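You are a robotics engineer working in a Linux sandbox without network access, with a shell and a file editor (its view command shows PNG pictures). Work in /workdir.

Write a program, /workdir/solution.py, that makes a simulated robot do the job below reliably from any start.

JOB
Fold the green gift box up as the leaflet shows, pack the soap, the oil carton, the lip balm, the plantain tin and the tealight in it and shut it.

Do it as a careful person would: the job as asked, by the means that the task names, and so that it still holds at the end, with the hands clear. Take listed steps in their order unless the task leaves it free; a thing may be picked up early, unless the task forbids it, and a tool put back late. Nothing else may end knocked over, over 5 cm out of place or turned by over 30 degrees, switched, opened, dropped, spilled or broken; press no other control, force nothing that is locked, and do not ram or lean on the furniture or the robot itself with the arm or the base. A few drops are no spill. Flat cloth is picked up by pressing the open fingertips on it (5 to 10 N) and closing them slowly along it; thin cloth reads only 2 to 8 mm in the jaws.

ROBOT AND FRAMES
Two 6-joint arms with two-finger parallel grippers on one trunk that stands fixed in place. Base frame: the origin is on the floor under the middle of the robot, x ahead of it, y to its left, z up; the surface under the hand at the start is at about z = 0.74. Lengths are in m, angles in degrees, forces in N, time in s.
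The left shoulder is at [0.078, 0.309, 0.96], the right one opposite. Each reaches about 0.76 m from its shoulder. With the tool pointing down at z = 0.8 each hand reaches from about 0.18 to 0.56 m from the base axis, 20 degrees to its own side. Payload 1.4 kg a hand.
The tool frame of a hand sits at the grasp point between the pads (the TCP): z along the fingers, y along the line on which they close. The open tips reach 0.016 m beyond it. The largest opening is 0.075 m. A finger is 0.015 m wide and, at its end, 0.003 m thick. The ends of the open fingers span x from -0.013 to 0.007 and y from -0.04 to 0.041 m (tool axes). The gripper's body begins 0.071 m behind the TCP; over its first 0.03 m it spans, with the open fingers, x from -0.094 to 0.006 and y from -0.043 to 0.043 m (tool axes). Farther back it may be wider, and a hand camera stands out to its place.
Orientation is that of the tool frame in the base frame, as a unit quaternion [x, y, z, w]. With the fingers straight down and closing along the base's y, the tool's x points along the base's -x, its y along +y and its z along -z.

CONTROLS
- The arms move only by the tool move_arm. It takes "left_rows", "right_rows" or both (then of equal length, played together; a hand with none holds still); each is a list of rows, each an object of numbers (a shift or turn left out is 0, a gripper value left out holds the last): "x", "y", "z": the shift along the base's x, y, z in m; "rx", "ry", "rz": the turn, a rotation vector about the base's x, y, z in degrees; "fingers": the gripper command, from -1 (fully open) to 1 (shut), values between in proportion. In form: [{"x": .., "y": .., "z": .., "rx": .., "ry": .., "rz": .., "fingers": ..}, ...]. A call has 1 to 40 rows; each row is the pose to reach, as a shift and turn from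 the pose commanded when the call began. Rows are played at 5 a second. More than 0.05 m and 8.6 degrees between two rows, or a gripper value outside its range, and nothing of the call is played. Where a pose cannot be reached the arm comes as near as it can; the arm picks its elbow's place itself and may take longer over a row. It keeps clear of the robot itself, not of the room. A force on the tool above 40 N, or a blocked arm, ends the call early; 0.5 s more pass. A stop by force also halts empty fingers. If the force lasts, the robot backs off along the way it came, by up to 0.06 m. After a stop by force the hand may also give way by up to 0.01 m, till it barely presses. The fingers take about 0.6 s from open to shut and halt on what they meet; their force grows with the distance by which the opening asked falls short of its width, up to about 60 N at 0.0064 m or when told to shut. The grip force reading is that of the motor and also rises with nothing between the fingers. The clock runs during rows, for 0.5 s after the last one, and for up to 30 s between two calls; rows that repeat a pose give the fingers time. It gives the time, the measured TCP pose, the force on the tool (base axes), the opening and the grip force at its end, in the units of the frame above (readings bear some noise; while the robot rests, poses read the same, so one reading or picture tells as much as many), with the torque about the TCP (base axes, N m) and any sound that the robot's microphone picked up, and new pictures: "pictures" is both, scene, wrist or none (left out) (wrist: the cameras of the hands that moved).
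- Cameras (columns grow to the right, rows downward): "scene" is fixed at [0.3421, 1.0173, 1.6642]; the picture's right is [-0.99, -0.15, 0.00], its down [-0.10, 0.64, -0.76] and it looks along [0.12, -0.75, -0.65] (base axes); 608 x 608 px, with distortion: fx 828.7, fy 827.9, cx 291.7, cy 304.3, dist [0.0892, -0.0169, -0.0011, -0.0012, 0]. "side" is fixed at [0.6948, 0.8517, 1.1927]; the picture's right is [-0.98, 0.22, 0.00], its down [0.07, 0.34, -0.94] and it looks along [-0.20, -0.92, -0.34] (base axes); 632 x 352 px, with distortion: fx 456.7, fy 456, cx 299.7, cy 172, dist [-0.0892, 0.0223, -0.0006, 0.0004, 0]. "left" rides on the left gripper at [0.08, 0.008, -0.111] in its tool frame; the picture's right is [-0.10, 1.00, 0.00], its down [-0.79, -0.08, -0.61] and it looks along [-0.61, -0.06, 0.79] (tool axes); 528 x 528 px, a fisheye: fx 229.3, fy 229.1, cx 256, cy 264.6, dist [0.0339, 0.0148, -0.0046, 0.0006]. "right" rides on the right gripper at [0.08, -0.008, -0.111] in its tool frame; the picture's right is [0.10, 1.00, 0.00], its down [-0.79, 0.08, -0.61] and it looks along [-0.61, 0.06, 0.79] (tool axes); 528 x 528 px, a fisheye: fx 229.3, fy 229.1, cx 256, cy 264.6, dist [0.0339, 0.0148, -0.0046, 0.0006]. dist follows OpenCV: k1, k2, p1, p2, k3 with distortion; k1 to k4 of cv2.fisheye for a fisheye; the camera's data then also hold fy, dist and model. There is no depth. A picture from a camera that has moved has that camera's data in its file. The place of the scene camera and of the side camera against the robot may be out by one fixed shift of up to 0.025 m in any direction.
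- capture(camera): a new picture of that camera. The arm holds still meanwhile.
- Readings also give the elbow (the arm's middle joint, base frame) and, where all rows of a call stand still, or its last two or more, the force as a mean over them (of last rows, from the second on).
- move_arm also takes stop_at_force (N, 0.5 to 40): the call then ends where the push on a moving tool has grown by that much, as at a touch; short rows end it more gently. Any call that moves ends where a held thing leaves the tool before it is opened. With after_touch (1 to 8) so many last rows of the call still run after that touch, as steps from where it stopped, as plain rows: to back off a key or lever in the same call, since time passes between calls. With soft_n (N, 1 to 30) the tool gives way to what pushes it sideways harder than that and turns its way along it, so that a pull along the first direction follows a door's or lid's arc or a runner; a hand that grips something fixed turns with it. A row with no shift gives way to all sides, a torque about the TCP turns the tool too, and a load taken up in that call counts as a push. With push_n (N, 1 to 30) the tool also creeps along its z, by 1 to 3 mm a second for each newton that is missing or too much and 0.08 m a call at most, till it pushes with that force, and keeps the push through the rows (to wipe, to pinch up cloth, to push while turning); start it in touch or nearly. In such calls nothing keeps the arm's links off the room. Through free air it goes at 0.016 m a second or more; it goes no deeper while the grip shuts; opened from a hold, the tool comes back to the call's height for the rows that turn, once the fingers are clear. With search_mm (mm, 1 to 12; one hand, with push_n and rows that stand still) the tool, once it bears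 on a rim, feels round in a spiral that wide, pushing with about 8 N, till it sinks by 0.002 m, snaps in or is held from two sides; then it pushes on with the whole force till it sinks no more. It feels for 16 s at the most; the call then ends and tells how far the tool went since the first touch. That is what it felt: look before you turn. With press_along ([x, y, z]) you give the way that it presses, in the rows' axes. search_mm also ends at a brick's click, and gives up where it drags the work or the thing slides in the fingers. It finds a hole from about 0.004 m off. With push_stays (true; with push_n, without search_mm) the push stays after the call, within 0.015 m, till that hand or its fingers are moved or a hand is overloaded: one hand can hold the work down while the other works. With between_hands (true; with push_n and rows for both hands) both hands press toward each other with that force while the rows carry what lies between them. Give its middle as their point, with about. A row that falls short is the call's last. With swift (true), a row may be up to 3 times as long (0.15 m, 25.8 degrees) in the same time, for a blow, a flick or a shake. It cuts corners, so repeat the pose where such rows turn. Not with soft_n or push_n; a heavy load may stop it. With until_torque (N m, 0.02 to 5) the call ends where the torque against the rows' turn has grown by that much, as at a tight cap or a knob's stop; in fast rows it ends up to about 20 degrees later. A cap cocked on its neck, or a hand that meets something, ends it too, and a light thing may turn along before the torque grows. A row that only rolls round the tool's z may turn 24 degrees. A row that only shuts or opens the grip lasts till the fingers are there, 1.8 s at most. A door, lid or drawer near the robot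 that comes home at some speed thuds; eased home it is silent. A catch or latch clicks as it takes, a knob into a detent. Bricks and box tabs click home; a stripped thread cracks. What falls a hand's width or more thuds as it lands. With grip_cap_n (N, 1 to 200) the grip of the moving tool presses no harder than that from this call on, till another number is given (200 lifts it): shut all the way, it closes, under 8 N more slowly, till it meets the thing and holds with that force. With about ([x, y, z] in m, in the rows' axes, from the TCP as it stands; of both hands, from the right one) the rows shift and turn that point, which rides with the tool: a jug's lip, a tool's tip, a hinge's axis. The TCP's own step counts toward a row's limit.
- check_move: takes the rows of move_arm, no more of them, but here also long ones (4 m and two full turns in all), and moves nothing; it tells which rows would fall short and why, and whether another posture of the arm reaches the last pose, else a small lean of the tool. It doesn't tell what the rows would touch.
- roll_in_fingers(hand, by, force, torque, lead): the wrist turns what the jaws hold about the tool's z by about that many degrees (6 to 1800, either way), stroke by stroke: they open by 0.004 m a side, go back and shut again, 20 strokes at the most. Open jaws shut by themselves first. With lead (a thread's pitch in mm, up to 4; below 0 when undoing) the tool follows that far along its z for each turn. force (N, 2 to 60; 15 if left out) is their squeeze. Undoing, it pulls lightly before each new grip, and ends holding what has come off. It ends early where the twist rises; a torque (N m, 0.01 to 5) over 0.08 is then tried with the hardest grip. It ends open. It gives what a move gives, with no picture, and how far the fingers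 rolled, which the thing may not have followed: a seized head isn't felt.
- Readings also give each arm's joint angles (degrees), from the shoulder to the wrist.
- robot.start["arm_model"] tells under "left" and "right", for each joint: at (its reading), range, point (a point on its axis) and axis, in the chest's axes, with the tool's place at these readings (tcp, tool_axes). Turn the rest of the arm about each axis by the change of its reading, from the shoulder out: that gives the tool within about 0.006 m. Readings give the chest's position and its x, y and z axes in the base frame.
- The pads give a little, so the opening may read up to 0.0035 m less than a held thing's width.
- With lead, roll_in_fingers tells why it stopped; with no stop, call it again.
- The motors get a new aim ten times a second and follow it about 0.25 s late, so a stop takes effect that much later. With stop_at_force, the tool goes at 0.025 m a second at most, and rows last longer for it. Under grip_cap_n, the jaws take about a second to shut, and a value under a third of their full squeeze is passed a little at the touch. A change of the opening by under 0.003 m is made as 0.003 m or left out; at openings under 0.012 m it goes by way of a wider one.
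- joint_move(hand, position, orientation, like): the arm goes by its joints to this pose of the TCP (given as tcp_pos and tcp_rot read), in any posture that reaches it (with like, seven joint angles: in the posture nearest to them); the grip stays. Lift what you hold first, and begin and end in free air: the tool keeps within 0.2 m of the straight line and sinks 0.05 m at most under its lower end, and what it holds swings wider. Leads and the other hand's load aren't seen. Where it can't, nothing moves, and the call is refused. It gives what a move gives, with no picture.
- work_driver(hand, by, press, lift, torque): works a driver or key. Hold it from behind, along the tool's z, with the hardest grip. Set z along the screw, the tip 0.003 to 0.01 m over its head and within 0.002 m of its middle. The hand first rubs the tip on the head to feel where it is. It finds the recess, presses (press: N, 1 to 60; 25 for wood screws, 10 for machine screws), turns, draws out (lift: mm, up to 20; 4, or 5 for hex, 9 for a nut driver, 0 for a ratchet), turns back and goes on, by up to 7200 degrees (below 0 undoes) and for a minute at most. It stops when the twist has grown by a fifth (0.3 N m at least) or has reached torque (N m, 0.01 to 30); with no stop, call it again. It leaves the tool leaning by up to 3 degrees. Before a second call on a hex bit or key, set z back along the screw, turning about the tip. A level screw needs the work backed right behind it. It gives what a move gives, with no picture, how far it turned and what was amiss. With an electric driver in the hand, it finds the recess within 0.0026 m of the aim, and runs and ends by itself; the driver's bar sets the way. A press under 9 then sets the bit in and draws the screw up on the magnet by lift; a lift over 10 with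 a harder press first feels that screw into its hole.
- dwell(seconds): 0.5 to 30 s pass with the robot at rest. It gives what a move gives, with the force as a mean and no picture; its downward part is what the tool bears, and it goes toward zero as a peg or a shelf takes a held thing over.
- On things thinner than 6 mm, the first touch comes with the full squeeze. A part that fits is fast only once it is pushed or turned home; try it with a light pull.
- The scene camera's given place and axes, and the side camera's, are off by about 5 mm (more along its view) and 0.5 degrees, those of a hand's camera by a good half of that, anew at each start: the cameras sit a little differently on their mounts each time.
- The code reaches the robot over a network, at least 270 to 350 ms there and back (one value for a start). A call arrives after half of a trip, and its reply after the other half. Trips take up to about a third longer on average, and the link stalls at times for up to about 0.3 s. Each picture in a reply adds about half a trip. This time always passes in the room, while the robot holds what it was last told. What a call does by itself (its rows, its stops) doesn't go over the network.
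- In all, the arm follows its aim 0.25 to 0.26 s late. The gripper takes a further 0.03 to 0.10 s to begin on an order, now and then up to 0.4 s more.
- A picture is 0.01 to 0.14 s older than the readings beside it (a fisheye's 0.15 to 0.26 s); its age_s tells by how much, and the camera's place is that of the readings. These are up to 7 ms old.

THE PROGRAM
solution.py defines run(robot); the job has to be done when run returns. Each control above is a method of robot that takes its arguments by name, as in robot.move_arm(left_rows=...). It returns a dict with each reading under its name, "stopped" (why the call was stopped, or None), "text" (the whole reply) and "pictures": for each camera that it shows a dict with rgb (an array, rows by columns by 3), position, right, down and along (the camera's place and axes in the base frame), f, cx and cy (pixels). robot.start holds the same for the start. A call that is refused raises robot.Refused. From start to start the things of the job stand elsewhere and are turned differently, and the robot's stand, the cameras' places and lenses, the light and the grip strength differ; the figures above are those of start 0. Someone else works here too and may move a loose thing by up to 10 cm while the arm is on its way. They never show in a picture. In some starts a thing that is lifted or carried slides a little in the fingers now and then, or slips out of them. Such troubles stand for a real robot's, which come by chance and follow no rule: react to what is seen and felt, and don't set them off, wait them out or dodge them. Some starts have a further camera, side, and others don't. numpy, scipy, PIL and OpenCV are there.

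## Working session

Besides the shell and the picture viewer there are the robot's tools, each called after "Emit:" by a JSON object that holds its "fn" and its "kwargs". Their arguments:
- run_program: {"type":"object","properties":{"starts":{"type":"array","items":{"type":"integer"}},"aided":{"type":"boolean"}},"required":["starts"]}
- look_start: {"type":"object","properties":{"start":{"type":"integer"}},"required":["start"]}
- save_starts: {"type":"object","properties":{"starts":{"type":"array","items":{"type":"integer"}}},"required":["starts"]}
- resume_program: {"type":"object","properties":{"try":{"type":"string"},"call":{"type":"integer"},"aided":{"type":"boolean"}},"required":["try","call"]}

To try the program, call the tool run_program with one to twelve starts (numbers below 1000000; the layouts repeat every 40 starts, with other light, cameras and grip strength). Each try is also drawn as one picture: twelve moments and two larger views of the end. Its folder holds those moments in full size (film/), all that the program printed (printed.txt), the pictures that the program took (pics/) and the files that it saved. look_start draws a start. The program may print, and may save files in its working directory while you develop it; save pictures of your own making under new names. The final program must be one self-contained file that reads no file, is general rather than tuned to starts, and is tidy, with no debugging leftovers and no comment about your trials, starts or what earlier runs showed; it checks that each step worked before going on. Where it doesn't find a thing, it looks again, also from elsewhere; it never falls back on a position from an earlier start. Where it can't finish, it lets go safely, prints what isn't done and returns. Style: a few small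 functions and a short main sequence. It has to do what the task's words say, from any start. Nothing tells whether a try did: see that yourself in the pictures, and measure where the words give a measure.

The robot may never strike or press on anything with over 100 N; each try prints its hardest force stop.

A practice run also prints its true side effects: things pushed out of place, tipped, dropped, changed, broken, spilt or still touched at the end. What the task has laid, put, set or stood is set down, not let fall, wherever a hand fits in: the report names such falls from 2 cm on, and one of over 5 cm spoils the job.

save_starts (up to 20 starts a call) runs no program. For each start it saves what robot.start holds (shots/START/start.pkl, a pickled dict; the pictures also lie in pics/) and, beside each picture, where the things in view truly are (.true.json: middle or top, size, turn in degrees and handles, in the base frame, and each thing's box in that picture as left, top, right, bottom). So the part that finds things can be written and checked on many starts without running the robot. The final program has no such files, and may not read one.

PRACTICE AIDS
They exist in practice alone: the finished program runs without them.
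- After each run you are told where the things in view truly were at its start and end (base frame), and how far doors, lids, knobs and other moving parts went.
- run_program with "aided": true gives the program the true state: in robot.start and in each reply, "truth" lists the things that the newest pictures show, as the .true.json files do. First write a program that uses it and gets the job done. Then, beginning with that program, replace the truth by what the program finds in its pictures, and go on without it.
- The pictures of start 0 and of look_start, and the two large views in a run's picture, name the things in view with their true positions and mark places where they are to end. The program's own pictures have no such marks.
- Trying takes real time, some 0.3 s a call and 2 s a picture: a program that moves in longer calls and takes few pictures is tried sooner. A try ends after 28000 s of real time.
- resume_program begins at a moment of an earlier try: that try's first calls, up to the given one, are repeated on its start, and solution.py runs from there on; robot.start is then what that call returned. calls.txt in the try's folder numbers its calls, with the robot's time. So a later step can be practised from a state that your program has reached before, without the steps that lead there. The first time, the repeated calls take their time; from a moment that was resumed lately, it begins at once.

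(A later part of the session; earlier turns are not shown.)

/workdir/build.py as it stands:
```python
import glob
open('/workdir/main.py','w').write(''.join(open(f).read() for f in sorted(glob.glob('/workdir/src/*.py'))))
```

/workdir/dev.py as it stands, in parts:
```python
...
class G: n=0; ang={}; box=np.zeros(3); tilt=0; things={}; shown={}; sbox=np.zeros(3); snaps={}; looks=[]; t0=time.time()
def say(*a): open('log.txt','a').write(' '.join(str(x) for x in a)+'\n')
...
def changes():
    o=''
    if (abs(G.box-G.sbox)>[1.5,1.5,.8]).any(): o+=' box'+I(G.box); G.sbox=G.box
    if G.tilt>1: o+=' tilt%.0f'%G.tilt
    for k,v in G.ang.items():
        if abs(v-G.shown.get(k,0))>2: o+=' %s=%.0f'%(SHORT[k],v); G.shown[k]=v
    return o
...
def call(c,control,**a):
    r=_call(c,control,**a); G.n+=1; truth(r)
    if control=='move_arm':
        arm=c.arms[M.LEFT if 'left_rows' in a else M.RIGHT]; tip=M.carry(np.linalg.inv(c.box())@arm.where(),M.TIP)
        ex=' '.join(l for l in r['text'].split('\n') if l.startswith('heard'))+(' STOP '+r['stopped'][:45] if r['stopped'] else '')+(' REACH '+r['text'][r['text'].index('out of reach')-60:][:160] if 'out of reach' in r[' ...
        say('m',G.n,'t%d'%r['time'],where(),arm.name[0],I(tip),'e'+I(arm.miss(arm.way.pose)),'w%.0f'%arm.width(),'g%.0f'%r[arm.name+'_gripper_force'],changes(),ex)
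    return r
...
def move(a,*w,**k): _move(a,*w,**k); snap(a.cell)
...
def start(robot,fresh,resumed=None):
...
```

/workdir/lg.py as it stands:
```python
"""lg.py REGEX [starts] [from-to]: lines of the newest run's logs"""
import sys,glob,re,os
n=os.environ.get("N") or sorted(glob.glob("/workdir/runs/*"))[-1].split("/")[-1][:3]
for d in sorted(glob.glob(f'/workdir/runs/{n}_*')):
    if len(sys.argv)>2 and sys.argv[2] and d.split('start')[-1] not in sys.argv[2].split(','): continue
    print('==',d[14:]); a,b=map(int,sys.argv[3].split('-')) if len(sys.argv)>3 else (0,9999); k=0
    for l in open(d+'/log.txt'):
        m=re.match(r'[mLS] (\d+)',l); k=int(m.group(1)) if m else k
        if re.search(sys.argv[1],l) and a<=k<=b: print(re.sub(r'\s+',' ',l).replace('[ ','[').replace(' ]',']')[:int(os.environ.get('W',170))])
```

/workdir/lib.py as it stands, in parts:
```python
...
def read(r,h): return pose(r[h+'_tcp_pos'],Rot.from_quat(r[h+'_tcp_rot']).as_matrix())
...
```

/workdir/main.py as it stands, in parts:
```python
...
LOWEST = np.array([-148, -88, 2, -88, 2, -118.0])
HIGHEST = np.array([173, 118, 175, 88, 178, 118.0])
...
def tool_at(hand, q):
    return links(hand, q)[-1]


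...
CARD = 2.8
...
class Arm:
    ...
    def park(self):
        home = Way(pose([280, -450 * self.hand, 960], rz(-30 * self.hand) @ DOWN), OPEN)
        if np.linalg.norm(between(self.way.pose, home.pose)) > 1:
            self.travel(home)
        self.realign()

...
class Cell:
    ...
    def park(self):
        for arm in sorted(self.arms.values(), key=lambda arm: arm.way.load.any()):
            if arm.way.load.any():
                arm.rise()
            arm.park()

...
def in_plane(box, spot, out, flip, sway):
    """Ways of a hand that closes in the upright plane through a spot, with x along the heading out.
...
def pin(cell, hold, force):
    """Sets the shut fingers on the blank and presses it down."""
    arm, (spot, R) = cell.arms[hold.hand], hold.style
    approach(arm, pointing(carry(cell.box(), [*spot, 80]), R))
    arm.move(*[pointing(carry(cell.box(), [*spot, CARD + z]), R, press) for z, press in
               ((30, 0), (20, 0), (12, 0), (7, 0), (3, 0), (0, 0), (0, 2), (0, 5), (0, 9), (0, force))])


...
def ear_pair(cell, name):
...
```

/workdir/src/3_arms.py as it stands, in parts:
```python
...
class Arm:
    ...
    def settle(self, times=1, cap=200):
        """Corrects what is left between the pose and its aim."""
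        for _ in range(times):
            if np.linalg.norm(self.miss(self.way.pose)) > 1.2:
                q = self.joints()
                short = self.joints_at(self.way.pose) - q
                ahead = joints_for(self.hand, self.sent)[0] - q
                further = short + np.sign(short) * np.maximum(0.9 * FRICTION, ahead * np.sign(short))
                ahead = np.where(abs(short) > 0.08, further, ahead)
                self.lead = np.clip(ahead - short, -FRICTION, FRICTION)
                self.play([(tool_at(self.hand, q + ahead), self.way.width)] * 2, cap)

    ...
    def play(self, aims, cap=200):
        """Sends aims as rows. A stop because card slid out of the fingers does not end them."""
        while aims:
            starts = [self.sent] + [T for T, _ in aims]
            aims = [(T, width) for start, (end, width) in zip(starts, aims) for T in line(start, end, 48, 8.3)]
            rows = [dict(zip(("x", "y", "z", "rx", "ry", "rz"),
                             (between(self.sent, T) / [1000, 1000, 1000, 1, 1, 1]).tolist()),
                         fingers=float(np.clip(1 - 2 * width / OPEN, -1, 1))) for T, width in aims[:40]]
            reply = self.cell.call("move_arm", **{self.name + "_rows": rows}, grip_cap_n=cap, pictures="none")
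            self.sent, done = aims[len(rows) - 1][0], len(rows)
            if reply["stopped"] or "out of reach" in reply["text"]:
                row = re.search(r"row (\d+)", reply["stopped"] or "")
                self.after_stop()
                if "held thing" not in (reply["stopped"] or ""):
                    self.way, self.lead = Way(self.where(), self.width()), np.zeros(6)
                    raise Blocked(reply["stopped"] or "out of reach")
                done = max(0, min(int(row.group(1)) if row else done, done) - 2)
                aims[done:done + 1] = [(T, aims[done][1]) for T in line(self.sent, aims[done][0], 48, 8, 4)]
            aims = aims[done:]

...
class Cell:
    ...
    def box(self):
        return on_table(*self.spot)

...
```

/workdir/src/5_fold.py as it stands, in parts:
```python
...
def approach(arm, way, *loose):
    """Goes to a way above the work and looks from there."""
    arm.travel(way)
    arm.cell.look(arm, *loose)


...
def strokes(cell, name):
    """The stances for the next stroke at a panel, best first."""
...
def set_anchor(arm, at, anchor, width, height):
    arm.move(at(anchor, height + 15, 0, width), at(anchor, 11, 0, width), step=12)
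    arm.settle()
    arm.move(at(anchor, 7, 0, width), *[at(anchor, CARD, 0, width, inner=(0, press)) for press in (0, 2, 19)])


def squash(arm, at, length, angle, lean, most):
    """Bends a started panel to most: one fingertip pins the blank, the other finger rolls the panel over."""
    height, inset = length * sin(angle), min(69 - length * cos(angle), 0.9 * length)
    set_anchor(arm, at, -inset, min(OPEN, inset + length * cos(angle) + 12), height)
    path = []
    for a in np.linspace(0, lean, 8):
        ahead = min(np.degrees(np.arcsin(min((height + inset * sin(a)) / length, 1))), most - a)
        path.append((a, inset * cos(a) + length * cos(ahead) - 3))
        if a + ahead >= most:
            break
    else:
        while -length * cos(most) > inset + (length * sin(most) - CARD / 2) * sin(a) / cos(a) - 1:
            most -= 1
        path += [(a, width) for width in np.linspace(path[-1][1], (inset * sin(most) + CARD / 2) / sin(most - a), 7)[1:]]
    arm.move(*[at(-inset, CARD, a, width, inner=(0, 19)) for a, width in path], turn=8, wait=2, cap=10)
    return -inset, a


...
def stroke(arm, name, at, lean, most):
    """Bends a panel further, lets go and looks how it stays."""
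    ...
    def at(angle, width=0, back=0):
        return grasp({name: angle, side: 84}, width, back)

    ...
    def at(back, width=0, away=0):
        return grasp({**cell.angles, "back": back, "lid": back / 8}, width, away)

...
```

```bash
cd /workdir; N=071 W=110 python3 lg.py 'box\(|^K' 34 98-162; N=071 W=110 python3 lg.py 'box\(|^K' 15,28 14-160 | cut -c1-110
```

```text
== 071_start34
m 106 t207 move<prise l (103 41 7) e(8 -1 14) w14 g0 box(368 4 0) fs=14 
K far side l lean45 sway20 0->15 
m 119 t230 move<squash l (100 17 15) e(-17 3 -8) w44 g12 box(361 2 0) fs=66 
m 120 t233 move<stroke l (131 16 29) e(-15 4 -3) w75 g0 box(358 1 1) fs=35 
K far side l lean45 sway10 14->35 
m 132 t250 move<squash l (93 -1 19) e(-17 0 -12) w46 g0 box(347 -1 1) fs=80 STOP stopped in row 9 (left hand):
m 133 t252 move<stroke l (101 -3 29) e(-8 2 -9) w75 g0 box(337 -3 1) fs=46 
K far side l lean45 sway10 35->46 
m 148 t277 move<stroke l (112 17 28) e(-10 3 -2) w75 g0 box(336 -4 2) fbe=1 fs=72 ffe=0 
K far side l lean45 sway0 46->73 
K far side l lean45 sway0 73->79 
S 162 t300 crease far side box(336 -4 2) ns=76 fs=78 
== 071_start15
S 38 t61 clear_way [array([459.8, 0. , 0.]), array([379.8, 0. , 0.]), array([462.8, 0. , 0.])] box(524 43 -13)
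m 46 t79 move<prise r (-125 -8 -2) e(8 7 3) w54 g0 box(526 44 -13) 
m 49 t92 move<stroke r (-135 2 26) e(5 -4 -1) w75 g0 box(520 42 -12) 
K near side r lean36 sway30 0->11 
m 60 t106 move<set_anchor r (-114 0 4) e(-3 0 -1) w74 g0 box(523 44 -12) 
m 61 t108 move<squash r (-108 9 10) e(20 -14 -3) w69 g3 box(528 48 -13) ns=17 STOP stopped in row 4 (right han
m 62 t109 move<stroke r (-108 11 11) e(-0 -1 -1) w74 g0 box(530 48 -13) ns=14 
K near side r lean36 sway40 10->10 
m 75 t125 move<set_anchor r (-115 -20 2) e(-1 0 1) w74 g0 box(533 49 -13) 
m 76 t129 move<squash r (-101 -13 19) e(14 -10 -12) w44 g7 box(542 53 -13) ns=56 
m 77 t132 move<stroke r (-124 -22 22) e(8 0 3) w75 g0 box(545 52 -13) ns=29 
K near side r lean36 sway40 11->28 
m 88 t146 move<set_anchor r (-110 -41 2) e(-2 1 0) w74 g0 box(548 54 -13) 
m 89 t150 move<squash r (-75 -33 10) e(-8 -5 -3) w16 g0 box(555 58 -13) ns=126 
K near side r lean36 sway40 28->63 
m 98 t164 move<squash r (-83 -30 10) e(16 -14 -2) w68 g0 box(564 64 -14) STOP stopped in row 4 (right hand): t
m 99 t166 move<stroke r (-84 -29 11) e(0 -1 -1) w75 g0 box(567 64 -14) 
K near side r lean36 sway40 63->63 
== 071_start28
S 14 t23 clear_way [array([420, 0, 0]), array([370, 0, 0]), array([400, 0, 0])] box(413 -29 -6) 
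m 23 t42 move<stroke r (-126 1 4) e(2 -2 -1) w75 g0 box(419 -29 -6) 
K near side r lean45 sway20 -0->-0 
m 31 t55 move<prise r (-126 -5 -1) e(8 4 2) w54 g0 box(421 -29 -7) 
m 32 t61 move<prise r (-124 -5 -2) e(6 4 3) w47 g12 box(420 -29 -6) 
m 33 t64 move<prise r (-114 -4 22) e(4 4 -1) w42 g12 box(420 -29 -7) ns=49 
m 34 t67 move<stroke r (-139 -4 25) e(10 3 0) w75 g0 box(419 -29 -6) ns=20 
K near side r lean45 sway20 -0->20 
m 42 t81 move<squash r (-104 -6 22) e(21 4 -15) w42 g6 box(430 -34 -6) ns=63 STOP stopped in row 13 (right han
m 43 t83 move<stroke r (-110 -4 32) e(5 -2 -10) w75 g0 box(431 -34 -7) ns=34 
m 44 t85 move<stroke r (-122 -4 63) e(8 3 4) w75 g0 box(431 -34 -6) 
K near side r lean36 sway20 20->34 
m 53 t102 move<stroke r (-118 -2 23) e(9 1 2) w75 g0 box(429 -35 -6) ns=63 
K near side r lean36 sway20 34->63 
K near side r lean36 sway20 63->74 
K near side r lean36 sway20 73->77 
S 81 t148 crease near side box(428 -36 -6) ns=77 
m 87 t165 move<slide l (-107 -3 18) e(3 3 4) w2 g60 box(422 -36 -7) ns=90 
m 88 t168 move<slide l (-167 15 20) e(3 2 4) w2 g60 box(365 1 0) 
S 94 t176 slide [370 0 0] box(366 1 0) ns=77 
m 104 t199 move<stroke l (142 37 28) e(-12 3 -2) w75 g0 box(368 -3 0) fs=5 
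K far side l lean45 sway20 0->4 
m 120 t238 move<prise r (111 -42 17) e(0 2 5) w45 g6 box(365 -4 1) fs=53 
m 121 t241 move<stroke r (144 -39 30) e(-14 -1 -4) w75 g0 box(368 -2 1) fs=22 
K far side r lean45 sway20 4->22 
m 133 t268 move<set_anchor l (111 22 -1) e(3 -2 4) w75 g0 box(368 -2 2) 
m 135 t274 move<stroke l (89 20 18) e(25 1 8) w33 g0 box(371 -6 2) fs=115 STOP stopped in row 2 (left hand): t
m 136 t280 move<stroke l (99 17 35) e(-10 2 -18) w75 g0 box(371 -10 3) fs=59 
m 137 t283 move<stroke l (132 13 66) e(-18 7 1) w75 g0 box(369 -13 2) 
K far side l lean45 sway10 22->59 
m 145 t298 move<squash l (63 20 8) e(1 0 -1) w22 g7 box(371 -14 2) fbe=-23 fs=145 ffe=-23 
m 146 t301 move<stroke l (109 16 29) e(-13 4 -3) w75 g0 box(375 -16 2) fbe=-5 fs=76 ffe=-5 
K far side l lean45 sway10 59->77 
S 151 t307 crease far side box(375 -16 2) ns=76 fbe=-5 fs=76 ffe=-5 
m 157 t319 move<slide l (-106 3 19) e(1 -3 3) w2 g54 box(371 -16 2) ns=90 
m 158 t321 move<slide l (-109 21 21) e(-1 -2 3) w2 g55 box(365 -2 0) 
```

```bash
cd /workdir; N=071 W=150 python3 lg.py '^m' 34 424-446 | sed 's/move<guide//'; N=071 W=130 python3 lg.py 'squash|turn_ear [lr] .*w[0-9] ' 34,28 40-305 | sed 's/move<//' | grep -v set_anchor
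```

```text
== 071_start34
m 427 t951 move<lock_front l (-0 99 40) e(0 0 2) w75 g0 
m 428 t952 settle<lock_front l (2 100 40) e(-2 -0 2) w75 g0 box(381 13 -5) 
m 429 t954  l (-3 73 35) e(3 -1 2) w75 g0 
m 430 t955  l (-4 62 43) e(5 -1 1) w75 g1 front=43 
m 431 t957  l (-4 56 48) e(7 -1 1) w75 g2 front=52 
m 432 t958  l (-3 52 52) e(8 -1 1) w75 g2 front=62 
m 433 t959  l (-3 44 57) e(10 1 -1) w75 g2 nfe=94 top=54 front=76 ffe=87 
m 434 t960  l (-3 38 55) e(12 3 -3) w75 g1 nfe=109 top=48 front=89 ffe=102 
m 435 t962  l (-3 35 55) e(13 6 -6) w75 g2 nfe=115 ns=72 front=94 ffe=108 
m 436 t963  l (-2 40 50) e(14 8 -9) w61 g2 nfe=119 front=96 ffe=121 
m 437 t965  l (-0 47 46) e(13 10 -13) w44 g2 nfe=123 ns=74 
m 438 t966  l (0 48 44) e(13 11 -17) w42 g4 ffe=123 
m 439 t967  l (-0 49 45) e(13 12 -23) w38 g2 nfe=126 
m 440 t968  l (-0 49 46) e(11 13 -29) w33 g2 top=51 ffe=126 
m 441 t970  l (0 48 48) e(8 14 -35) w30 g8 nfe=128 
m 442 t971  l (0 48 50) e(6 15 -40) w26 g13 ns=76 
m 443 t972  l (1 49 51) e(4 16 -43) w21 g5 top=54 ffe=129 
m 444 t973 move<lock_front l (1 56 54) e(-1 -3 -40) w34 g0 nfe=130 
m 445 t975 settle<lock_front l (-1 55 48) e(1 -2 -34) w33 g0 top=57 
m 446 t976 settle<lock_front l (1 56 55) e(-1 -3 -41) w34 g0 inner=18 STOP stopped in row 2 (left hand): the force on th 
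== 071_start28
m 42 t81 squash r (-104 -6 22) e(21 4 -15) w42 g6 box(430 -34 -6) ns=63 STOP stopped in row 13 (right hand): the force on 
m 52 t99 squash r (-83 -6 9) e(5 5 -1) w18 g0 ns=125 
m 61 t117 squash r (-79 -7 9) e(15 5 -1) w15 g4 nbe=-5 nfe=-5 ns=137 
m 75 t140 squash r (-79 12 10) e(15 7 -3) w15 g4 nbe=-6 nfe=-6 ns=137 
m 134 t273 squash l (87 20 17) e(-6 -0 -10) w47 g9 fs=96 
m 145 t298 squash l (63 20 8) e(1 0 -1) w22 g7 box(371 -14 2) fbe=-23 fs=145 ffe=-23 
m 175 t362 turn_ear l (104 100 23) e(2 -1 6) w3 g18 fs=84 
m 176 t369 turn_ear l (84 33 27) e(3 -1 4) w3 g19 ffe=149 
m 194 t413 turn_ear l (-92 101 29) e(-0 -4 2) w3 g18 nfe=20 ns=84 
m 195 t420 turn_ear l (-86 29 30) e(-1 3 1) w3 g18 nfe=150 
== 071_start34
m 60 t115 squash r (-104 -6 19) e(23 1 -11) w44 g7 box(410 15 -13) ns=71 
m 69 t132 squash r (-74 -3 8) e(1 3 -0) w19 g7 box(412 11 -12) nbe=-9 nfe=-9 ns=139 
m 78 t149 squash r (-77 -9 9) e(15 6 -1) w14 g4 nbe=-11 nfe=-11 ns=140 
m 119 t230 squash l (100 17 15) e(-17 3 -8) w44 g12 box(361 2 0) fs=66 
m 132 t250 squash l (93 -1 19) e(-17 0 -12) w46 g0 box(347 -1 1) fs=80 STOP stopped in row 9 (left hand): the force on th 
m 147 t273 squash l (73 18 5) e(-4 2 2) w16 g7 fbe=-11 fs=142 ffe=-11 
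m 156 t291 squash l (69 17 8) e(-5 3 0) w18 g7 fbe=-16 fs=142 ffe=-16 
m 185 t353 turn_ear l (104 99 24) e(1 -0 5) w2 g20 fs=84 
m 186 t360 turn_ear l (84 32 28) e(2 0 3) w2 g19 ffe=150 
m 204 t403 turn_ear l (-90 99 28) e(-1 -2 2) w2 g19 nfe=21 ns=84 
m 205 t410 turn_ear l (-86 30 30) e(-1 2 1) w2 g19 nfe=150 
m 222 t452 turn_ear l (-93 97 29) e(1 -0 2) w0 g32 
m 223 t459 turn_ear l (-87 33 31) e(0 -1 -0) w0 g32 nfe=148 ns=69 
m 240 t500 turn_ear l (-93 99 29) e(2 -2 2) w0 g5 
m 241 t507 turn_ear l (-85 31 30) e(-2 1 1) w0 g6 nfe=146 ns=65 
m 259 t552 turn_ear r (104 -101 25) e(1 1 5) w2 g19 fs=84 
m 260 t559 turn_ear r (82 -28 28) e(5 -4 3) w2 g19 fbe=149 
m 278 t603 turn_ear r (-91 -97 29) e(-1 0 1) w2 g19 box(363 -2 -1) nbe=21 ns=84 
m 279 t610 turn_ear r (-86 -30 32) e(-1 -2 -1) w2 g19 nbe=150 ns=82 
m 296 t653 turn_ear r (-91 -97 30) e(0 1 1) w0 g33 
m 297 t659 turn_ear r (-85 -32 30) e(-2 0 1) w0 g33 nbe=149 ns=69 
```

```bash
cd /workdir; N=071 W=170 python3 lg.py '.' 34 417-428; N=071 W=130 python3 lg.py 'pin|^L.*turn_ear' 34,28 174-305 | sed 's/err.*//'; ls runs/071_start34/pics | tail -4
```

```text
== 071_start34
m 417 t930 move<travel r (-56 -457 205) e(4 -3 -1) w74 g0 
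P 25 (-1, [0, -1, 0], (0, -55)) 
m 418 t935 move<travel r (-12 -62 69) e(13 6 11) w0 g40 
L 421 approach<pin r [135, 209] d[-1.6 -0.9 0.3] err [0.3 -0.5 1.6 -0.2 1.9 0.4] BAD top:77/58 inner:2/20 fbe:130/81 
m 422 t942 move<pin r (-4 -53 3) e(4 -2 0) w0 g40 box(379 12 -5) 
m 423 t946 move<travel l (-8 104 75) e(8 1 3) w75 g0 
L 426 approach<lock_front l [74, 196] d[-2.1 -1.6 0.5] err [-0.1 0.1 -0.5 0. 0.2 0.4] BAD top:75/58 inner:1/20 fbe:130/81 
m 427 t951 move<lock_front l (-0 99 40) e(0 0 2) w75 g0 
m 428 t952 settle<lock_front l (2 100 40) e(-2 -0 2) w75 g0 box(381 13 -5) 
== 071_start28
L 174 approach<turn_ear l [153, 103] d[1.7 -0.2 -0.4] 
L 180 turn_ear<turn_ears l [182, 142] d[0.8 -0. -0.3] 
L 188 approach<pin r [233, 265] d[1.3 0.2 -0.2] 
m 189 t399 move<pin r (44 -180 2) e(6 -0 1) w0 g46 
L 193 approach<turn_ear l [189, 95] d[0.9 -0.1 -0.2] 
L 199 turn_ear<turn_ears l [142, 209] d[0.8 -0.4 0.1] 
L 207 approach<pin l [192, 197] d[0.2 -0.8 0.2] 
m 208 t450 move<pin l (-58 144 4) e(8 -4 -1) w0 g46 REACH 93.2, -1.1] 
== 071_start34
L 179 approach<pin r [175, 266] d[-0.9 -0.7 -0.2] 
m 180 t338 move<pin r (-11 -184 1) e(11 4 1) w0 g43 
L 184 approach<turn_ear l [142, 122] d[0.1 -1.4 -0.2] 
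L 190 turn_ear<turn_ears l [110, 136] d[0.1 -2.5 -0.2] 
L 198 approach<pin r [170, 272] d[-0.6 -1.8 0.1] 
m 199 t389 move<pin r (45 -178 0) e(5 -2 2) w0 g42 
L 203 approach<turn_ear l [162, 100] d[-0.5 -2.3 0.1] 
L 209 turn_ear<turn_ears l [120, 208] d[0.2 -2.6 0.3] 
L 216 approach<pin r [189, 257] d[-0.3 -2.3 0.2] 
m 217 t438 move<pin r (46 -179 0) e(4 -1 3) w0 g40 
L 221 approach<turn_ear l [170, 96] d[-0.4 -2.9 0.2] 
L 227 turn_ear<turn_ears l [140, 201] d[-1. -2.9 0.2] 
L 234 approach<pin r [220, 250] d[-1. -2.5 0.3] 
m 235 t487 move<pin r (45 -180 0) e(5 0 2) w0 g44 
L 239 approach<turn_ear l [182, 134] d[-1. -3. 0.3] 
L 245 turn_ear<turn_ears l [126, 211] d[-1.5 -2.8 0.2] 
L 253 approach<pin l [180, 170] d[-1.4 -2.7 0.4] 
m 254 t537 move<pin l (-58 142 1) e(8 -2 2) w0 g44 
L 258 approach<turn_ear r [129, 128] d[-0.7 -2.6 0.5] 
L 264 turn_ear<turn_ears r [124, 148] d[-1.5 -2.9 -0.3] 
L 272 approach<pin l [128, 172] d[-1.1 -2.8 -0.2] 
m 273 t588 move<pin l (46 139 -1) e(4 1 4) w0 g44 
L 277 approach<turn_ear r [129, 163] d[-1.4 -2.4 -0.2] 
L 283 turn_ear<turn_ears r [97, 182] d[-1.4 -1.7 0.6] 
L 290 approach<pin l [124, 171] d[-1.1 -2.3 0.6] 
m 291 t639 move<pin l (46 139 -1) e(4 1 4) w0 g44 
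L 295 approach<turn_ear r [123, 121] d[-1.5 -1.9 0.6] 
L 301 turn_ear<turn_ears r [116, 217] d[-1.5 -2.1 0.6] 
449_scene.json
449_scene.png
450_left.json
450_left.png
```

```bash
cd /workdir; ls runs | tr '\n' ' ' | cut -c1-1500; grep -n "def squash" -A22 steps.py | cut -c1-170 | head -60
```

```text
003_start3 004_start3 005_start3 006_start3 007_start3 008_start3 009_start3 010_start3 011_start3 012_start3 013_start3 014_start3 015_start3 016_start3 017_start3 018_start3 019_start3 020_start3 021_start3 022_start3 023_start24 024_start24 025_start24 025_start36 025_start76 026_start104 026_start24 026_start64 027_start24 027_start64 028_start24 028_start64 029_start24 029_start43 029_start64 029_start76 030_start104 030_start24 031_start24 031_start64 031_start76 032_start104 032_start24 032_start64 033_start24 033_start30 033_start37 033_start5 034_start24 034_start64 035_start17 035_start24 035_start28 035_start30 035_start34 035_start36 036_start28 036_start34 037_start34 038_start34 039_start34 040_start34 041_start34 042_start34 043_start34 044_start34 045_start34 046_start34 047_start34 048_start34 049_start34 050_start34 051_start34 052_start34 053_start34 054_start34 055_start34 056_start34 057_start34 058_start34 059_start34 060_start34 061_start34 062_start34 063_start34 064_start34 065_start34 066_start34 067_start34 068_start34 069_start15 069_start23 069_start25 069_start34 070_start15 070_start25 071_start15 071_start23 071_start28 071_start34 
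26:def squash(b,h,A,L,th,top,N=18,lean=45):
27-    s=L*sind(th); d=min(.068-L*cosd(th),.9*L); w0=min(.075,d+L*cosd(th)+.012); a=lambda phi,w,n=N,z=CARD:A(-d,z,phi,w,-1,n)
28-    b.run(h,a(0,w0,0,s+.015),a(0,w0,0,.011),step=.012,hold=0,grip_cap_n=200); b.settle(h,1)
29-    ways=[a(0,w0,0,.007),a(0,w0,0),a(0,w0,2),a(0,w0)]
30-    for phi in np.linspace(0,lean,8):
31-        rho=np.degrees(np.arcsin(min((s+d*sind(phi))/L,1))); ways.append(a(phi,d*cosd(phi)+L*cosd(rho)-.002))
32-    w1=d*cosd(lean)+L*cosd(rho)-.002; w2,t=gap_at(d,L,lean,top)
33-    b.run(h,*ways,*[a(lean,w) for w in np.linspace(w1,w2,7)[1:]],turn=8,hold=2,grip_cap_n=10)
34-    tell(b,h,' squash d%.0f to%d w%.1f/%.1f g%.1f'%(d*1e3,t,b.r[h+'_width']*1e3,w2*1e3,b.r[h+'_gripper_force']))
35-    return -d
36-def crease(b,name,rest=85,top=165,lean=45):
37-    _,head,L,_=CREASES[name]; _,h,mid,cs,beta,r=best_stroke(b.B,b.ang,name,lean); say('plan',name,h,mid,cs,beta,round(r))
38-    if r<3: return
39-    if b.goal[OTHER[h]][2,3]<.93: park(b,OTHER[h])
40-    travel(b,h,anchor(b.B,mid,head,cs,beta)(.025,0,.075,z=.05),hold=2,pic='wrist')
41-    for k in range(8):
42-        see(b,h); th=b.ang[name]+(b.ang['inner'] if name=='top' else 0); tell(b,h,' rest')
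43-        if th>=rest: return
44-        A=grip(b.B.copy(),mid,head,cs,beta)
45-        try:
46-            xa=first_lift(b,h,A,L) if th<9 else squash(b,h,A,L,th,top)
47-            b.run(h,A(xa,CARD,lean,.075,-1,12),A(xa,CARD,lean-8,.075,-1,4),A(xa,.008,20,.075,-1),A(xa,.02,10,.075,-1),A(-.03,L+.015,0,.075,-1),turn=8,hold=2,pic='wrist
48-        except Exception as e:
--
314:def squash(b,h,A,L,th,top,N=18,lean=45):
315-    s=L*sind(th); d=min(.068-L*cosd(th),.9*L); w0=min(.075,d+L*cosd(th)+.012); a=lambda phi,w,n=N,z=CARD:A(-d,z,phi,w,-1,n)
316-    b.run(h,a(0,w0,0,s+.015),a(0,w0,0,.011),step=.012,hold=0,grip_cap_n=200); b.settle(h,1)
317-    ways=[a(0,w0,0,.007),a(0,w0,0),a(0,w0,2),a(0,w0)]
318-    for phi in np.linspace(0,lean,8):
319-        rho=np.degrees(np.arcsin(min((s+d*sind(phi))/L,1))); ways.append(a(phi,d*cosd(phi)+L*cosd(rho)-.002))
320-    w1=d*cosd(lean)+L*cosd(rho)-.002; w2,t=gap_at(d,L,lean,min(top,145))
321-    b.run(h,*ways,*[a(lean,w) for w in np.linspace(w1,w2,7)[1:]],turn=8,hold=2,grip_cap_n=10); w=b.r[h+'_width']
322-    tell(b,h,' squash d%.0f to%d w%.1f/%.1f g%.1f'%(d*1e3,t,w*1e3,w2*1e3,b.r[h+'_gripper_force']))
323-    x,z=w*cosd(lean)-d,w*sind(lean); t0=np.degrees(np.arctan2(z,x)); r=np.hypot(x,z)
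324-    if t0<125: return [a(lean,.075,12),a(lean-8,.075,4),a(20,.075,0,.008),a(10,.075,0,.02)]
325-    f=lambda t,phi,w,Ni,No:A(r*cosd(t),r*sind(t)+CARD,phi,w,1,Ni,No); wf=L-r+.012
326-    b.run(h,f(t0,lean,w,N*.6,4),*[f(t0+(top-t0)*s,lean*(1-s)+5*s,w+(wf-w)*s,0,8+12*s) for s in np.linspace(.2,1,5)],turn=8,hold=12,grip_cap_n=200); tell(b,h,' flat')
327-    return [f(top,5,wf,0,0),f(150,5,wf+.01,0,0),f(120,5,.06,0,0),A(.012,r+.003,0,.075,1)]
328-def crease(b,name,rest=85,top=165,lean=45):
329-    _,head,L,_=CREASES[name]; _,h,mid,cs,beta,r=best_stroke(b.B,b.ang,name,lean); say('plan',name,h,mid,cs,beta,round(r))
330-    if r<3: return
331-    if b.goal[OTHER[h]][2,3]<.93: park(b,OTHER[h])
332-    travel(b,h,anchor(b.B,mid,head,cs,beta)(.025,0,.075,z=.06),hold=2,pic='wrist')
333-    for k in range(8):
334-        see(b,h); th=b.ang[name]+(b.ang['inner'] if name=='top' else 0); tell(b,h,' rest')
335-        if th>=rest: return
336-        A=grip(b.B.copy(),mid,head,cs,beta)
--
383:def squash(b,h,A,L,th,top,N=19,lean=45,cap=10):
384-    s=L*sind(th); d=min(.069-L*cosd(th),.9*L); w0=min(.075,d+L*cosd(th)+.012); a=lambda phi,w,n=N,z=CARD:A(-d,z,phi,w,-1,n)
385-    b.run(h,a(0,w0,0,s+.015),a(0,w0,0,.011),step=.012,hold=0,grip_cap_n=200); b.settle(h,1)
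386-    ways=[a(0,w0,0,.007),a(0,w0,0),a(0,w0,2),a(0,w0)]
387-    for phi in np.linspace(0,lean,8):
388-        rho=np.degrees(np.arcsin(min((s+d*sind(phi))/L,1))); ways.append(a(phi,d*cosd(phi)+L*cosd(rho)-.003))
389-    w1=d*cosd(lean)+L*cosd(rho)-.003; w2,t=gap_at(d,L,lean,top)
390-    b.run(h,*ways[:5],turn=8,hold=2,grip_cap_n=cap); tell(b,h,' grip w%.1f g%.1f'%(b.r[h+'_width']*1e3,b.r[h+'_gripper_force']))
391-    b.run(h,*ways[5:9],turn=8,hold=1); tell(b,h,' half w%.1f g%.1f'%(b.r[h+'_width']*1e3,b.r[h+'_gripper_force']))
392-    b.run(h,*ways[9:],turn=8,hold=1); tell(b,h,' lean w%.1f g%.1f'%(b.r[h+'_width']*1e3,b.r[h+'_gripper_force']))
393-    b.run(h,*[a(lean,w) for w in np.linspace(w1,w2,7)[1:]],turn=8,hold=2)
394-    tell(b,h,' squash d%.0f to%d w%.1f/%.1f g%.1f'%(d*1e3,t,b.r[h+'_width']*1e3,w2*1e3,b.r[h+'_gripper_force']))
```

```bash
cd /workdir; for r in 035_start34 035_start28 036_start34 036_start28 037_start34 038_start34 039_start34 040_start34 041_start34 042_start34 043_start34 044_start34; do f=$(ls runs/$r/log.txt runs/$r/printed.txt 2>/dev/null | head -1); echo == $r; grep -E "squash|flat|plan|rest" $f | cut -c1-150 | grep -E "squash|flat" | head -8; done 2>&1 | head -70
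```

```text
== 035_start34
== 035_start28
== 036_start34
30 t91  squash d34 to171 w36.5/8.2 g10.5 r [  -4.6 -234.1    1.2] [  -3.1 -257.5   29.3] F [-2. -8. 16.] [0.402, 0.042] 166.0 0 flap=59
34 t105  squash d34 to171 w13.8/8.2 g0.0 r [  -9.1 -213.5    3.2] [  -9.  -222.6   13.5] F [-0. -5. 13.] [0.402, 0.041] 166.0 0 flap=137
38 t118  squash d34 to171 w8.0/8.2 g0.5 r [  -9.3 -214.6    2.6] [  -9.2 -219.9    8.6] F [ 2. -3. 12.] [0.399, 0.04] 166.0 0 flap=150
42 t131  squash d34 to171 w8.3/8.2 g5.2 r [  -8.3 -209.2    1.5] [  -8.2 -214.9    7.6] F [-1. -5. 14.] [0.398, 0.039] 166.0 0 flap=155
59 t188  squash d32 to166 w34.5/10.7 g7.9 r [-120.8 -187.9   28.7] [ -99.3 -190.6    2. ] F [-9.  1. 13.] [0.407, 0.04] 170.0 0 wing-=64 flap=86
63 t201  squash d36 to170 w15.8/9.3 g0.1 r [ -80.8 -187.7   15.5] [ -70.3 -187.7    3.7] F [-6.  1. 13.] [0.407, 0.04] 170.0 0 wing-=142 flap=86
67 t214  squash d36 to170 w9.0/9.3 g0.1 r [ -73.  -185.5   10.3] [ -67.  -185.4    3.6] F [-5.  0. 12.] [0.402, 0.038] 170.0 0 wing-=159 flap=86
78 t251  squash d30 to164 w42.3/11.2 g7.6 r [  74.3 -184.7    0.6] [ 101.2 -187.1   33.2] F [ 5. -4. 17.] [0.401, 0.039] 170.0 0 wing-=87 flap=86 wing
== 036_start28
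18 t59  squash d33 to170 w35.0/8.7 g10.6 r [  -3.  -233.3    2.6] [  -0.9 -256.2   28.9] F [-2. -7. 16.] [0.407, -0.007] 173.0 0 flap=58
22 t73  squash d34 to171 w13.9/8.2 g0.0 r [  -7.9 -210.4    2.7] [  -7.7 -219.7   12.9] F [ 1. -4. 14.] [0.407, -0.007] 173.0 0 flap=142
26 t86  squash d34 to171 w8.3/8.2 g9.1 r [  -4.  -207.8    3. ] [  -3.9 -213.5    9.1] F [-1. -5. 15.] [0.406, -0.008] 173.0 0 flap=161
30 t100  squash d34 to171 w8.3/8.2 g1.8 r [  -3.  -208.7    3.1] [  -2.8 -214.4    9.1] F [-0. -4. 15.] [0.404, -0.008] 172.0 0 flap=162
48 t150  squash d30 to163 w35.6/11.4 g12.8 r [-114.8 -203.8   35.5] [ -92.5 -205.     7.8] F [-5.  1. 15.] [0.41, -0.006] 174.0 0 wing-=56 flap=92
52 t164  squash d35 to170 w14.5/9.2 g0.8 r [ -77.1 -201.6   19.5] [ -67.7 -201.4    8.4] F [-4.  2. 14.] [0.409, -0.007] 174.0 0 wing-=139 flap=92
56 t177  squash d36 to170 w8.6/9.3 g0.0 r [ -76.2 -199.5   15.4] [ -70.6 -199.6    8.9] F [-2.  2. 12.] [0.404, -0.008] 175.0 0 wing-=157 flap=92
73 t235  squash d32 to166 w11.6/10.6 g0.0 r [  66.1 -190.4   -0.7] [  74.  -190.8    7.8] F [-0. -1. 17.] [0.401, -0.002] 173.0 0 wing-=85 flap=92 win
== 037_start34
== 038_start34
== 039_start34
== 040_start34
== 041_start34
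== 042_start34
== 043_start34
== 044_start34
```

```bash
cd /workdir; grep -hE "squash|flat" runs/03[6-9]*/log.txt runs/04*/log.txt runs/05*/log.txt 2>/dev/null | grep -E "side" | sed -E 's/ r \[[^]]*\] \[[^]]*\]//; s/ l \[[^]]*\] \[[^]]*\]//; s/\[0\.[0-9]+, -?0\.[0-9]+\]//; s/(wing.|flap)=[-0-9]+//g' | cut -c1-120 | head -40
```

```text
98 t318  squash d24 to153 w43.2/12.9 g9.5 F [-7.  2. 19.]  174.0 0    side-=68
102 t332  squash d31 to160 w12.2/13.2 g3.4 F [-3. -1. 18.]  174.0 0  bear-=-6  fear-=-6  side-=138
106 t346  squash d43 to165 w13.9/14.4 g5.5 F [-0.  3. 15.]  174.0 0  bear-=-12  fear-=-12  side-=142
110 t359  squash d43 to165 w15.2/14.4 g3.4 F [-6.  1. 13.]  175.0 0  bear-=-13  fear-=-13  side-=141
115 t375  squash d43 to165 w14.2/14.4 g1.5 F [ 8.  7. 13.]  175.0 0  bear-=-13  fear-=-13  side-=141
141 t459  squash d25 to154 w18.8/13.1 g0.1 F [-8. -4. 19.]  177.0 0    side-=82 side+=132
145 t473  squash d43 to165 w23.8/14.4 g7.3 F [-4. -3. 20.]  177.0 0    side-=82 bear+=-24 side+=145 fear+=-24
149 t487  squash d43 to165 w23.8/14.4 g16.0 F [-5. -4. 22.]  177.0 0    side-=82 bear+=-29 side+=148 fear+=-29
97 t313  squash d22 to151 w44.5/12.3 g9.2 F [-8.  0. 20.]  167.0 0  side-=60  
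101 t327  squash d29 to157 w15.0/13.6 g3.6 F [-2.  2. 15.]  167.0 0 bear-=-6  fear-=-6 side-=138  
105 t340  squash d43 to165 w15.5/14.4 g5.9 F [ 3.  6. 15.]  167.0 0 bear-=-14  fear-=-13 side-=142 front=1  
110 t356  squash d43 to165 w14.7/14.4 g2.9 F [-6.  1. 16.]  168.0 0 bear-=-14  fear-=-14 side-=142  
133 t426  squash d28 to157 w16.0/13.5 g6.2 F [-4. -3. 21.]  168.0 0  side-=81   bear+=-6 side+=138 fear+=-6
137 t440  squash d43 to165 w24.0/14.4 g6.6 F [-6. -5. 22.]  168.0 0  side-=81   bear+=-25 side+=145 fear+=-25
141 t454  squash d43 to165 w23.8/14.4 g6.9 F [-6. -4. 22.]  168.0 0  side-=81   bear+=-30 side+=147 fear+=-30
229 t799  squash d15 to144 w47.8/10.6 g9.5 F [ 2.  7. 19.]  177.0 0 bear-=81  fear-=70 side-=76 top=43 inner=21   bear+=
233 t812  squash d19 to147 w46.0/11.9 g8.6 F [ 1.  8. 18.]  177.0 0 bear-=81  fear-=70 side-=76 top=49 inner=22   bear+=
237 t825  squash d21 to149 w43.0/12.5 g7.9 F [ 2.  8. 17.]  178.0 0 bear-=81  fear-=70 side-=76 top=61 inner=20   bear+=
153 t505  squash d43 to145 w25.5/26.4 g0.8 F [-0.  2. 17.]  -180.0 0 bear-=-7  fear-=-7 side-=138   bear+=-9 side+=84 fe
154 t510  flat F [ 2. -0. 21.]  -180.0 0 bear-=-3  fear-=-2 side-=136   bear+=-9 side+=84 fear+=-10
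158 t523  squash d43 to145 w25.3/26.4 g0.7 F [-7. -0. 18.]  179.0 0 bear-=-8  fear-=-8 side-=138   bear+=-9 side+=83 fea
159 t528  flat F [-0. -1. 21.]  179.0 0 bear-=-2  fear-=-2 side-=119   bear+=-9 side+=83 fear+=-10
171 t566  squash d43 to145 w27.2/26.4 g0.1 F [-6. -1. 19.]  176.0 0 bear-=-7  fear-=-7 side-=137   bear+=-9 side+=83 fea
172 t571  flat F [ 2.  1. 20.]  176.0 0 bear-=-3  fear-=-3 side-=136   bear+=-9 side+=83 fear+=-10
176 t584  squash d43 to145 w26.2/26.4 g0.1 F [ 0.  4. 18.]  176.0 0 bear-=-2  fear-=-2 side-=131   bear+=-9 side+=82 fea
177 t589  flat F [ 2.  1. 20.]  176.0 0 bear-=-2  fear-=-2 side-=130   bear+=-9 side+=82 fear+=-10
181 t602  squash d43 to145 w27.0/26.4 g0.1 F [-4. -0. 18.]  175.0 0 bear-=-2  fear-=-2 side-=128   bear+=-9 side+=82 fea
182 t608  flat F [ 2.  0. 20.]  175.0 0 bear-=-2  fear-=-2 side-=135   bear+=-9 side+=82 fear+=-10
186 t621  squash d43 to145 w26.2/26.4 g0.2 F [ 1.  3. 18.]  175.0 0 bear-=-2  fear-=-2 side-=113   bear+=-9 side+=82 fea
187 t626  flat F [ 1.  0. 23.]  175.0 0 bear-=-2  fear-=-2 side-=90   bear+=-9 side+=82 fear+=-10
246 t857  squash d27 to159 w12.0/11.4 g0.1 F [-3. -2. 22.]  178.0 0 bear-=81  fear-=90 side-=75 top=138 inner=16   bear+
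```

```bash
cd /workdir; cat > solution.py <<'E'
import sys; sys.path.insert(0,'/workdir')
import dev, main as M, numpy as np
def resumed(c):
    c.park()
    _,work,hold=M.ear_pair(c,'far back ear'); a=c.arms[hold.hand]
    try: M.pin(c,hold,14)
    except M.Blocked as e:
        print(c.reply['text'][:1200])
    for k in range(2):
        r=c.call('move_arm',left_rows=[{'z':0.0}]*3,pictures='none'); print(r['left_tcp_pos'],r['left_ft_force'],r['text'][:200])
    for k in range(4):
        r=c.call('move_arm',left_rows=[{'z':0.007},{'z':0.015},{'z':0.015}],pictures='none'); print(r['left_tcp_pos'],r['left_ft_force'])
    r=c.call('move_arm',left_rows=[{'z':0.04},{'z':0.08},{'z':0.08}],pictures='none'); print(r['left_tcp_pos'],r['left_ft_force'])
def run(robot): dev.start(robot,M.run,resumed)
E
```

```text
(no output)
```

Emit:
{"fn": "resume_program", "kwargs": {"try": "071_start28", "call": 203, "aided": true}}

```text
start 28: the program ran to its end; ended at 461 s after 12 calls; force stops 3, the hardest at 40 N; side effects: none; picture: runs/072_start28/film.png
truly, at the start (base frame, m): green gift box middle [0.413, -0.029, 0.741], turned 174.0 degrees; soap middle [0.339, 0.358, 0.75], turned 12.0 degrees; green gift box inside top [0.413, -0.031, 0.743], turned 174.0 degrees; oil carton middle [0.376, -0.43, 0.751], turned -76.0 degrees; lip balm middle [0.392, -0.36, 0.751], turned -109.0 degrees; plantain tin middle [0.314, 0.284, 0.749], turned 90.0 degrees; tealight middle [0.443, 0.277, 0.748], turned -121.0 degrees; green gift box lid middle [0.395, -0.205, 0.741], turned to -0.0 degrees (shut 90.0, open 0.0); green gift box back wall middle [0.404, -0.12, 0.741], turned to -0.0 degrees (shut 90.0, open 0.0); green gift box right lid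 wing middle [0.28, -0.196, 0.741], turned to 0.0 degrees (shut 90.0, open 0.0); green gift box right back ear middle [0.279, -0.106, 0.741], turned to 0.0 degrees (shut 90.0, open 0.0); green gift box inner wall middle [0.428, 0.117, 0.741], turned to -0.0 degrees (shut 90.0, open 0.0); green gift box lid flap middle [0.387, -0.286, 0.741], turned to 0.0 degrees (shut 90.0, open 0.0); green gift box right front ear middle [0.297, 0.076, 0.741], turned to -0.0 degrees (shut 90.0, open 0.0); green gift box wall top middle [0.425, 0.09, 0.741], turned to -0.0 degrees (shut 90.0, open 0.0); green gift box front wall middle [0.422, 0.062, 0.741], turned to -0.0 degrees (shut 90.0, open 0.0)
truly, at the end (base frame, m): green gift box middle [0.365, -0.001, 0.742], turned -179.0 degrees; soap middle [0.339, 0.358, 0.75], turned 12.0 degrees; green gift box inside top [0.365, -0.003, 0.743], turned -179.0 degrees; oil carton middle [0.376, -0.43, 0.751], turned -76.0 degrees; lip balm middle [0.392, -0.36, 0.751], turned -109.0 degrees; plantain tin middle [0.314, 0.284, 0.749], turned 90.0 degrees; tealight middle [0.443, 0.277, 0.748], turned -121.0 degrees; green gift box right front ear middle [0.286, 0.065, 0.772], turned to 82.6 degrees (shut 90.0, open 0.0); green gift box inner wall middle [0.364, 0.145, 0.741], turned to 0.1 degrees (shut 90.0, open 0.0); green gift box wall top middle [0.364, 0.118, 0.742], turned to -0.0 degrees (shut 90.0, open 0.0); green gift box front wall middle [0.364, 0.09, 0.742], turned to 0.2 degrees (shut 90.0, open 0.0); green gift box right side middle [0.258, -0.002, 0.766], turned to 77.0 degrees (shut 90.0, open 0.0); green gift box left front ear middle [0.445, 0.067, 0.773], turned to 81.7 degrees (shut 90.0, open 0.0); green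 gift box left side middle [0.473, 0.0, 0.766], turned to 74.8 degrees (shut 90.0, open 0.0); green gift box right back ear middle [0.259, -0.093, 0.766], turned to -0.5 degrees (shut 90.0, open 0.0); green gift box back wall middle [0.366, -0.093, 0.742], turned to -1.0 degrees (shut 90.0, open 0.0)
truly, parts that move: green gift box lid turns from 90 (shut) to 0 (open) degrees: -0 at the start, -0.2 to 1.4 on the way, 0.8 at the end; green gift box back wall turns from 90 (shut) to 0 (open) degrees: -0 at the start, -1.1 to 0.9 on the way, -1 at the end; green gift box right lid wing turns from 90 (shut) to 0 (open) degrees: 0 at the start, 0 to 0.3 on the way, 0.3 at the end; green gift box right back ear turns from 90 (shut) to 0 (open) degrees: 0 at the start, -5.8 to 0.1 on the way, -0.5 at the end; green gift box inner wall turns from 90 (shut) to 0 (open) degrees: -0 at the start, -0.1 to 0.1 on the way, 0.1 at the end; green gift box lid flap turns from 90 (shut) to 0 (open) degrees: 0 at the start, 0 to 0.2 on the way, 0.2 at the end; green gift box right front ear turns from 90 (shut) to 0 (open) degrees: -0 at the start, -5.8 to 149.7 on the way, 82.6 at the end; green gift box wall top turns from 90 (shut) to 0 (open) degrees: -0 at the start, -0.2 to -0 on the way, -0 at the end
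time: 450.5
left_tcp_pos: [0.2997, 0.1412, 0.7621]
left_tcp_rot: [0.295, 0.918, -0.052, 0.259]
left_ft_force: [-5.0, 5.3, 25.5]
left_moment: [0.01, 0.42, -0.13]
left_width: 0.0
left_gripper_force: 46.1
left_joint angles: [35.5, 14.8, 0.0, 151.6, -17.0, 93.2, -1.0]
left_elbow: [0.1311, 0.249, 1.2152]
left hand out of reach, approached as far as the arm can: row 10 (row 10: the arm would meet the robot's body; short by 0.006 m and 1.0 degrees)
right_tcp_pos: [0.2837, -0.4525, 0.9615]
right_tcp_rot: [0.305, 0.952, 0.006, 0.001]
right_ft_force: [0.2, -0.6, -3.9]
right_moment: [0.04, -0.13, 0.1]
right_width: 0.0749
right_gripper_force: 0.1
right_joint angles: [-34.8, 9.5, 0.0, 98.5, 72.1, 89.3, 0.7]
right_elbow: [0.1119, -0.3361, 1.2199]
left joints allow a turn about the tool's z of: [110.0, 0.0]
chest position: [-0.0003, 0.0001, 0.9601]
chest axes: [[1.0, 0.0, 0.0005], [0.0, 1.0, 0.0], [-0.0005, 0.0, 1.0]]
stops so far: 3, the hardest at 40 N
[0.2997, 0.1412, 0.7621] [-5.6, 4.3, 26.8] time: 452.0
left_tcp_pos: [0.2997, 0.1412, 0.7621]
left_tcp_rot: [0.295, 0.918, -0.052, 0.259]
left_ft_force: [-5.6, 4.3, 26.8]
left_mean force: [-4.82, 4.76, 25.78]
left_moment: [0.07, 0.4, -0.16]
le
[0.2997, 0.1412, 0.7621] [-3.7, 4.2, 25.4] time: 453.5
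left_tcp_pos: [0.2997, 0.1412, 0.7621]
left_tcp_rot: [0.295, 0.918, -0.052, 0.259]
left_ft_force: [-3.7, 4.2, 25.4]
left_mean force: [-4.68, 5.04, 26.18]
left_moment: [0.07, 0.39, -0.15]
l
[0.2997, 0.1413, 0.7638] [4.1, -2.0, -2.0]
[0.2889, 0.149, 0.7723] [3.6, -1.4, -4.3]
[0.2848, 0.152, 0.7838] [0.3, 1.3, -5.0]
[0.2832, 0.1531, 0.7981] [0.4, 1.3, -4.6]
[0.2907, 0.1483, 0.8794] [1.0, 2.1, -3.6]
```

```bash
cd /workdir; python3 - <<'E'
import re
def sub(f,a,b,n=1):
    s=open(f).read(); assert s.count(a)>=1,(f,a); open(f,'w').write(s.replace(a,b) if n==0 else s.replace(a,b,n))
sub('src/3_arms.py','''                self.play([(tool_at(self.hand, q + ahead), self.way.width)] * 2, cap)''','''                aim = np.clip(q + ahead, LOWEST + 4, HIGHEST - 4)
                self.play([(tool_at(self.hand, aim), self.way.width)] * 2, cap)''')
sub('src/3_arms.py','''            if reply["stopped"] or "out of reach" in reply["text"]:
''','''            short = [float(m) for m in re.findall(r"short by ([\\d.]+) m", reply["text"])]
            self.adrift |= bool(short)
            if reply["stopped"] or max(short, default=0) > 0.025:
''')
sub('src/5_fold.py','''    arm.move(at(anchor, height + 15, 0, width), at(anchor, 11, 0, width), step=12)
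''','''    arm.move(*[at(anchor + out, z, 0, width) for out, z in ((9, height + 20), (9, height + 10), (9, 13), (0, 11))], step=12)
''')
sub('src/5_fold.py','''    arm.move(*[at(-inset, CARD, a, width, inner=(0, 19)) for a, width in path], turn=8, wait=2, cap=10)
''','''    arm.move(*[at(-inset, CARD, a, width, inner=(0, 19)) for a, width in path], turn=8, wait=2, cap=10)
    HOOK(arm)
''')
open('src/5_fold.py','a').write('\nHOOK = lambda arm: None\n')
E
python3 build.py; cat > solution.py <<'E'
import sys; sys.path.insert(0,'/workdir')
import dev, main as M, numpy as np
def one(c,name,hook):
    _,o,_=M.strokes(c,name)[0]; st,lean=o.style; a=c.arms[o.hand]; c.arms[-o.hand].park()
    M.approach(a,M.in_plane(c.box(),*st)(-25,70,0,M.OPEN)); M.HOOK=hook
    M.stroke(a,name,M.in_plane(c.box(),*st),lean,165)
def hold(s):
    def f(a):
        for _ in range(2): a.cell.call('dwell',seconds=s/2); dev.say('D',dev.changes(),dev.G.ang['near side'],dev.G.ang['far side'])
    return f
def hard(cap,s):
    def f(a):
        a.move(a.way,wait=4,cap=cap); hold(s)(a)
    return f
def resumed(c):
    one(c,'near side',hold(16)); one(c,'far side',hard(20,2)); one(c,'far side',hard(20,16)); one(c,'near side',hard(20,2))
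def run(robot): dev.start(robot,M.run,resumed)
E
```

```text
(no output)
```

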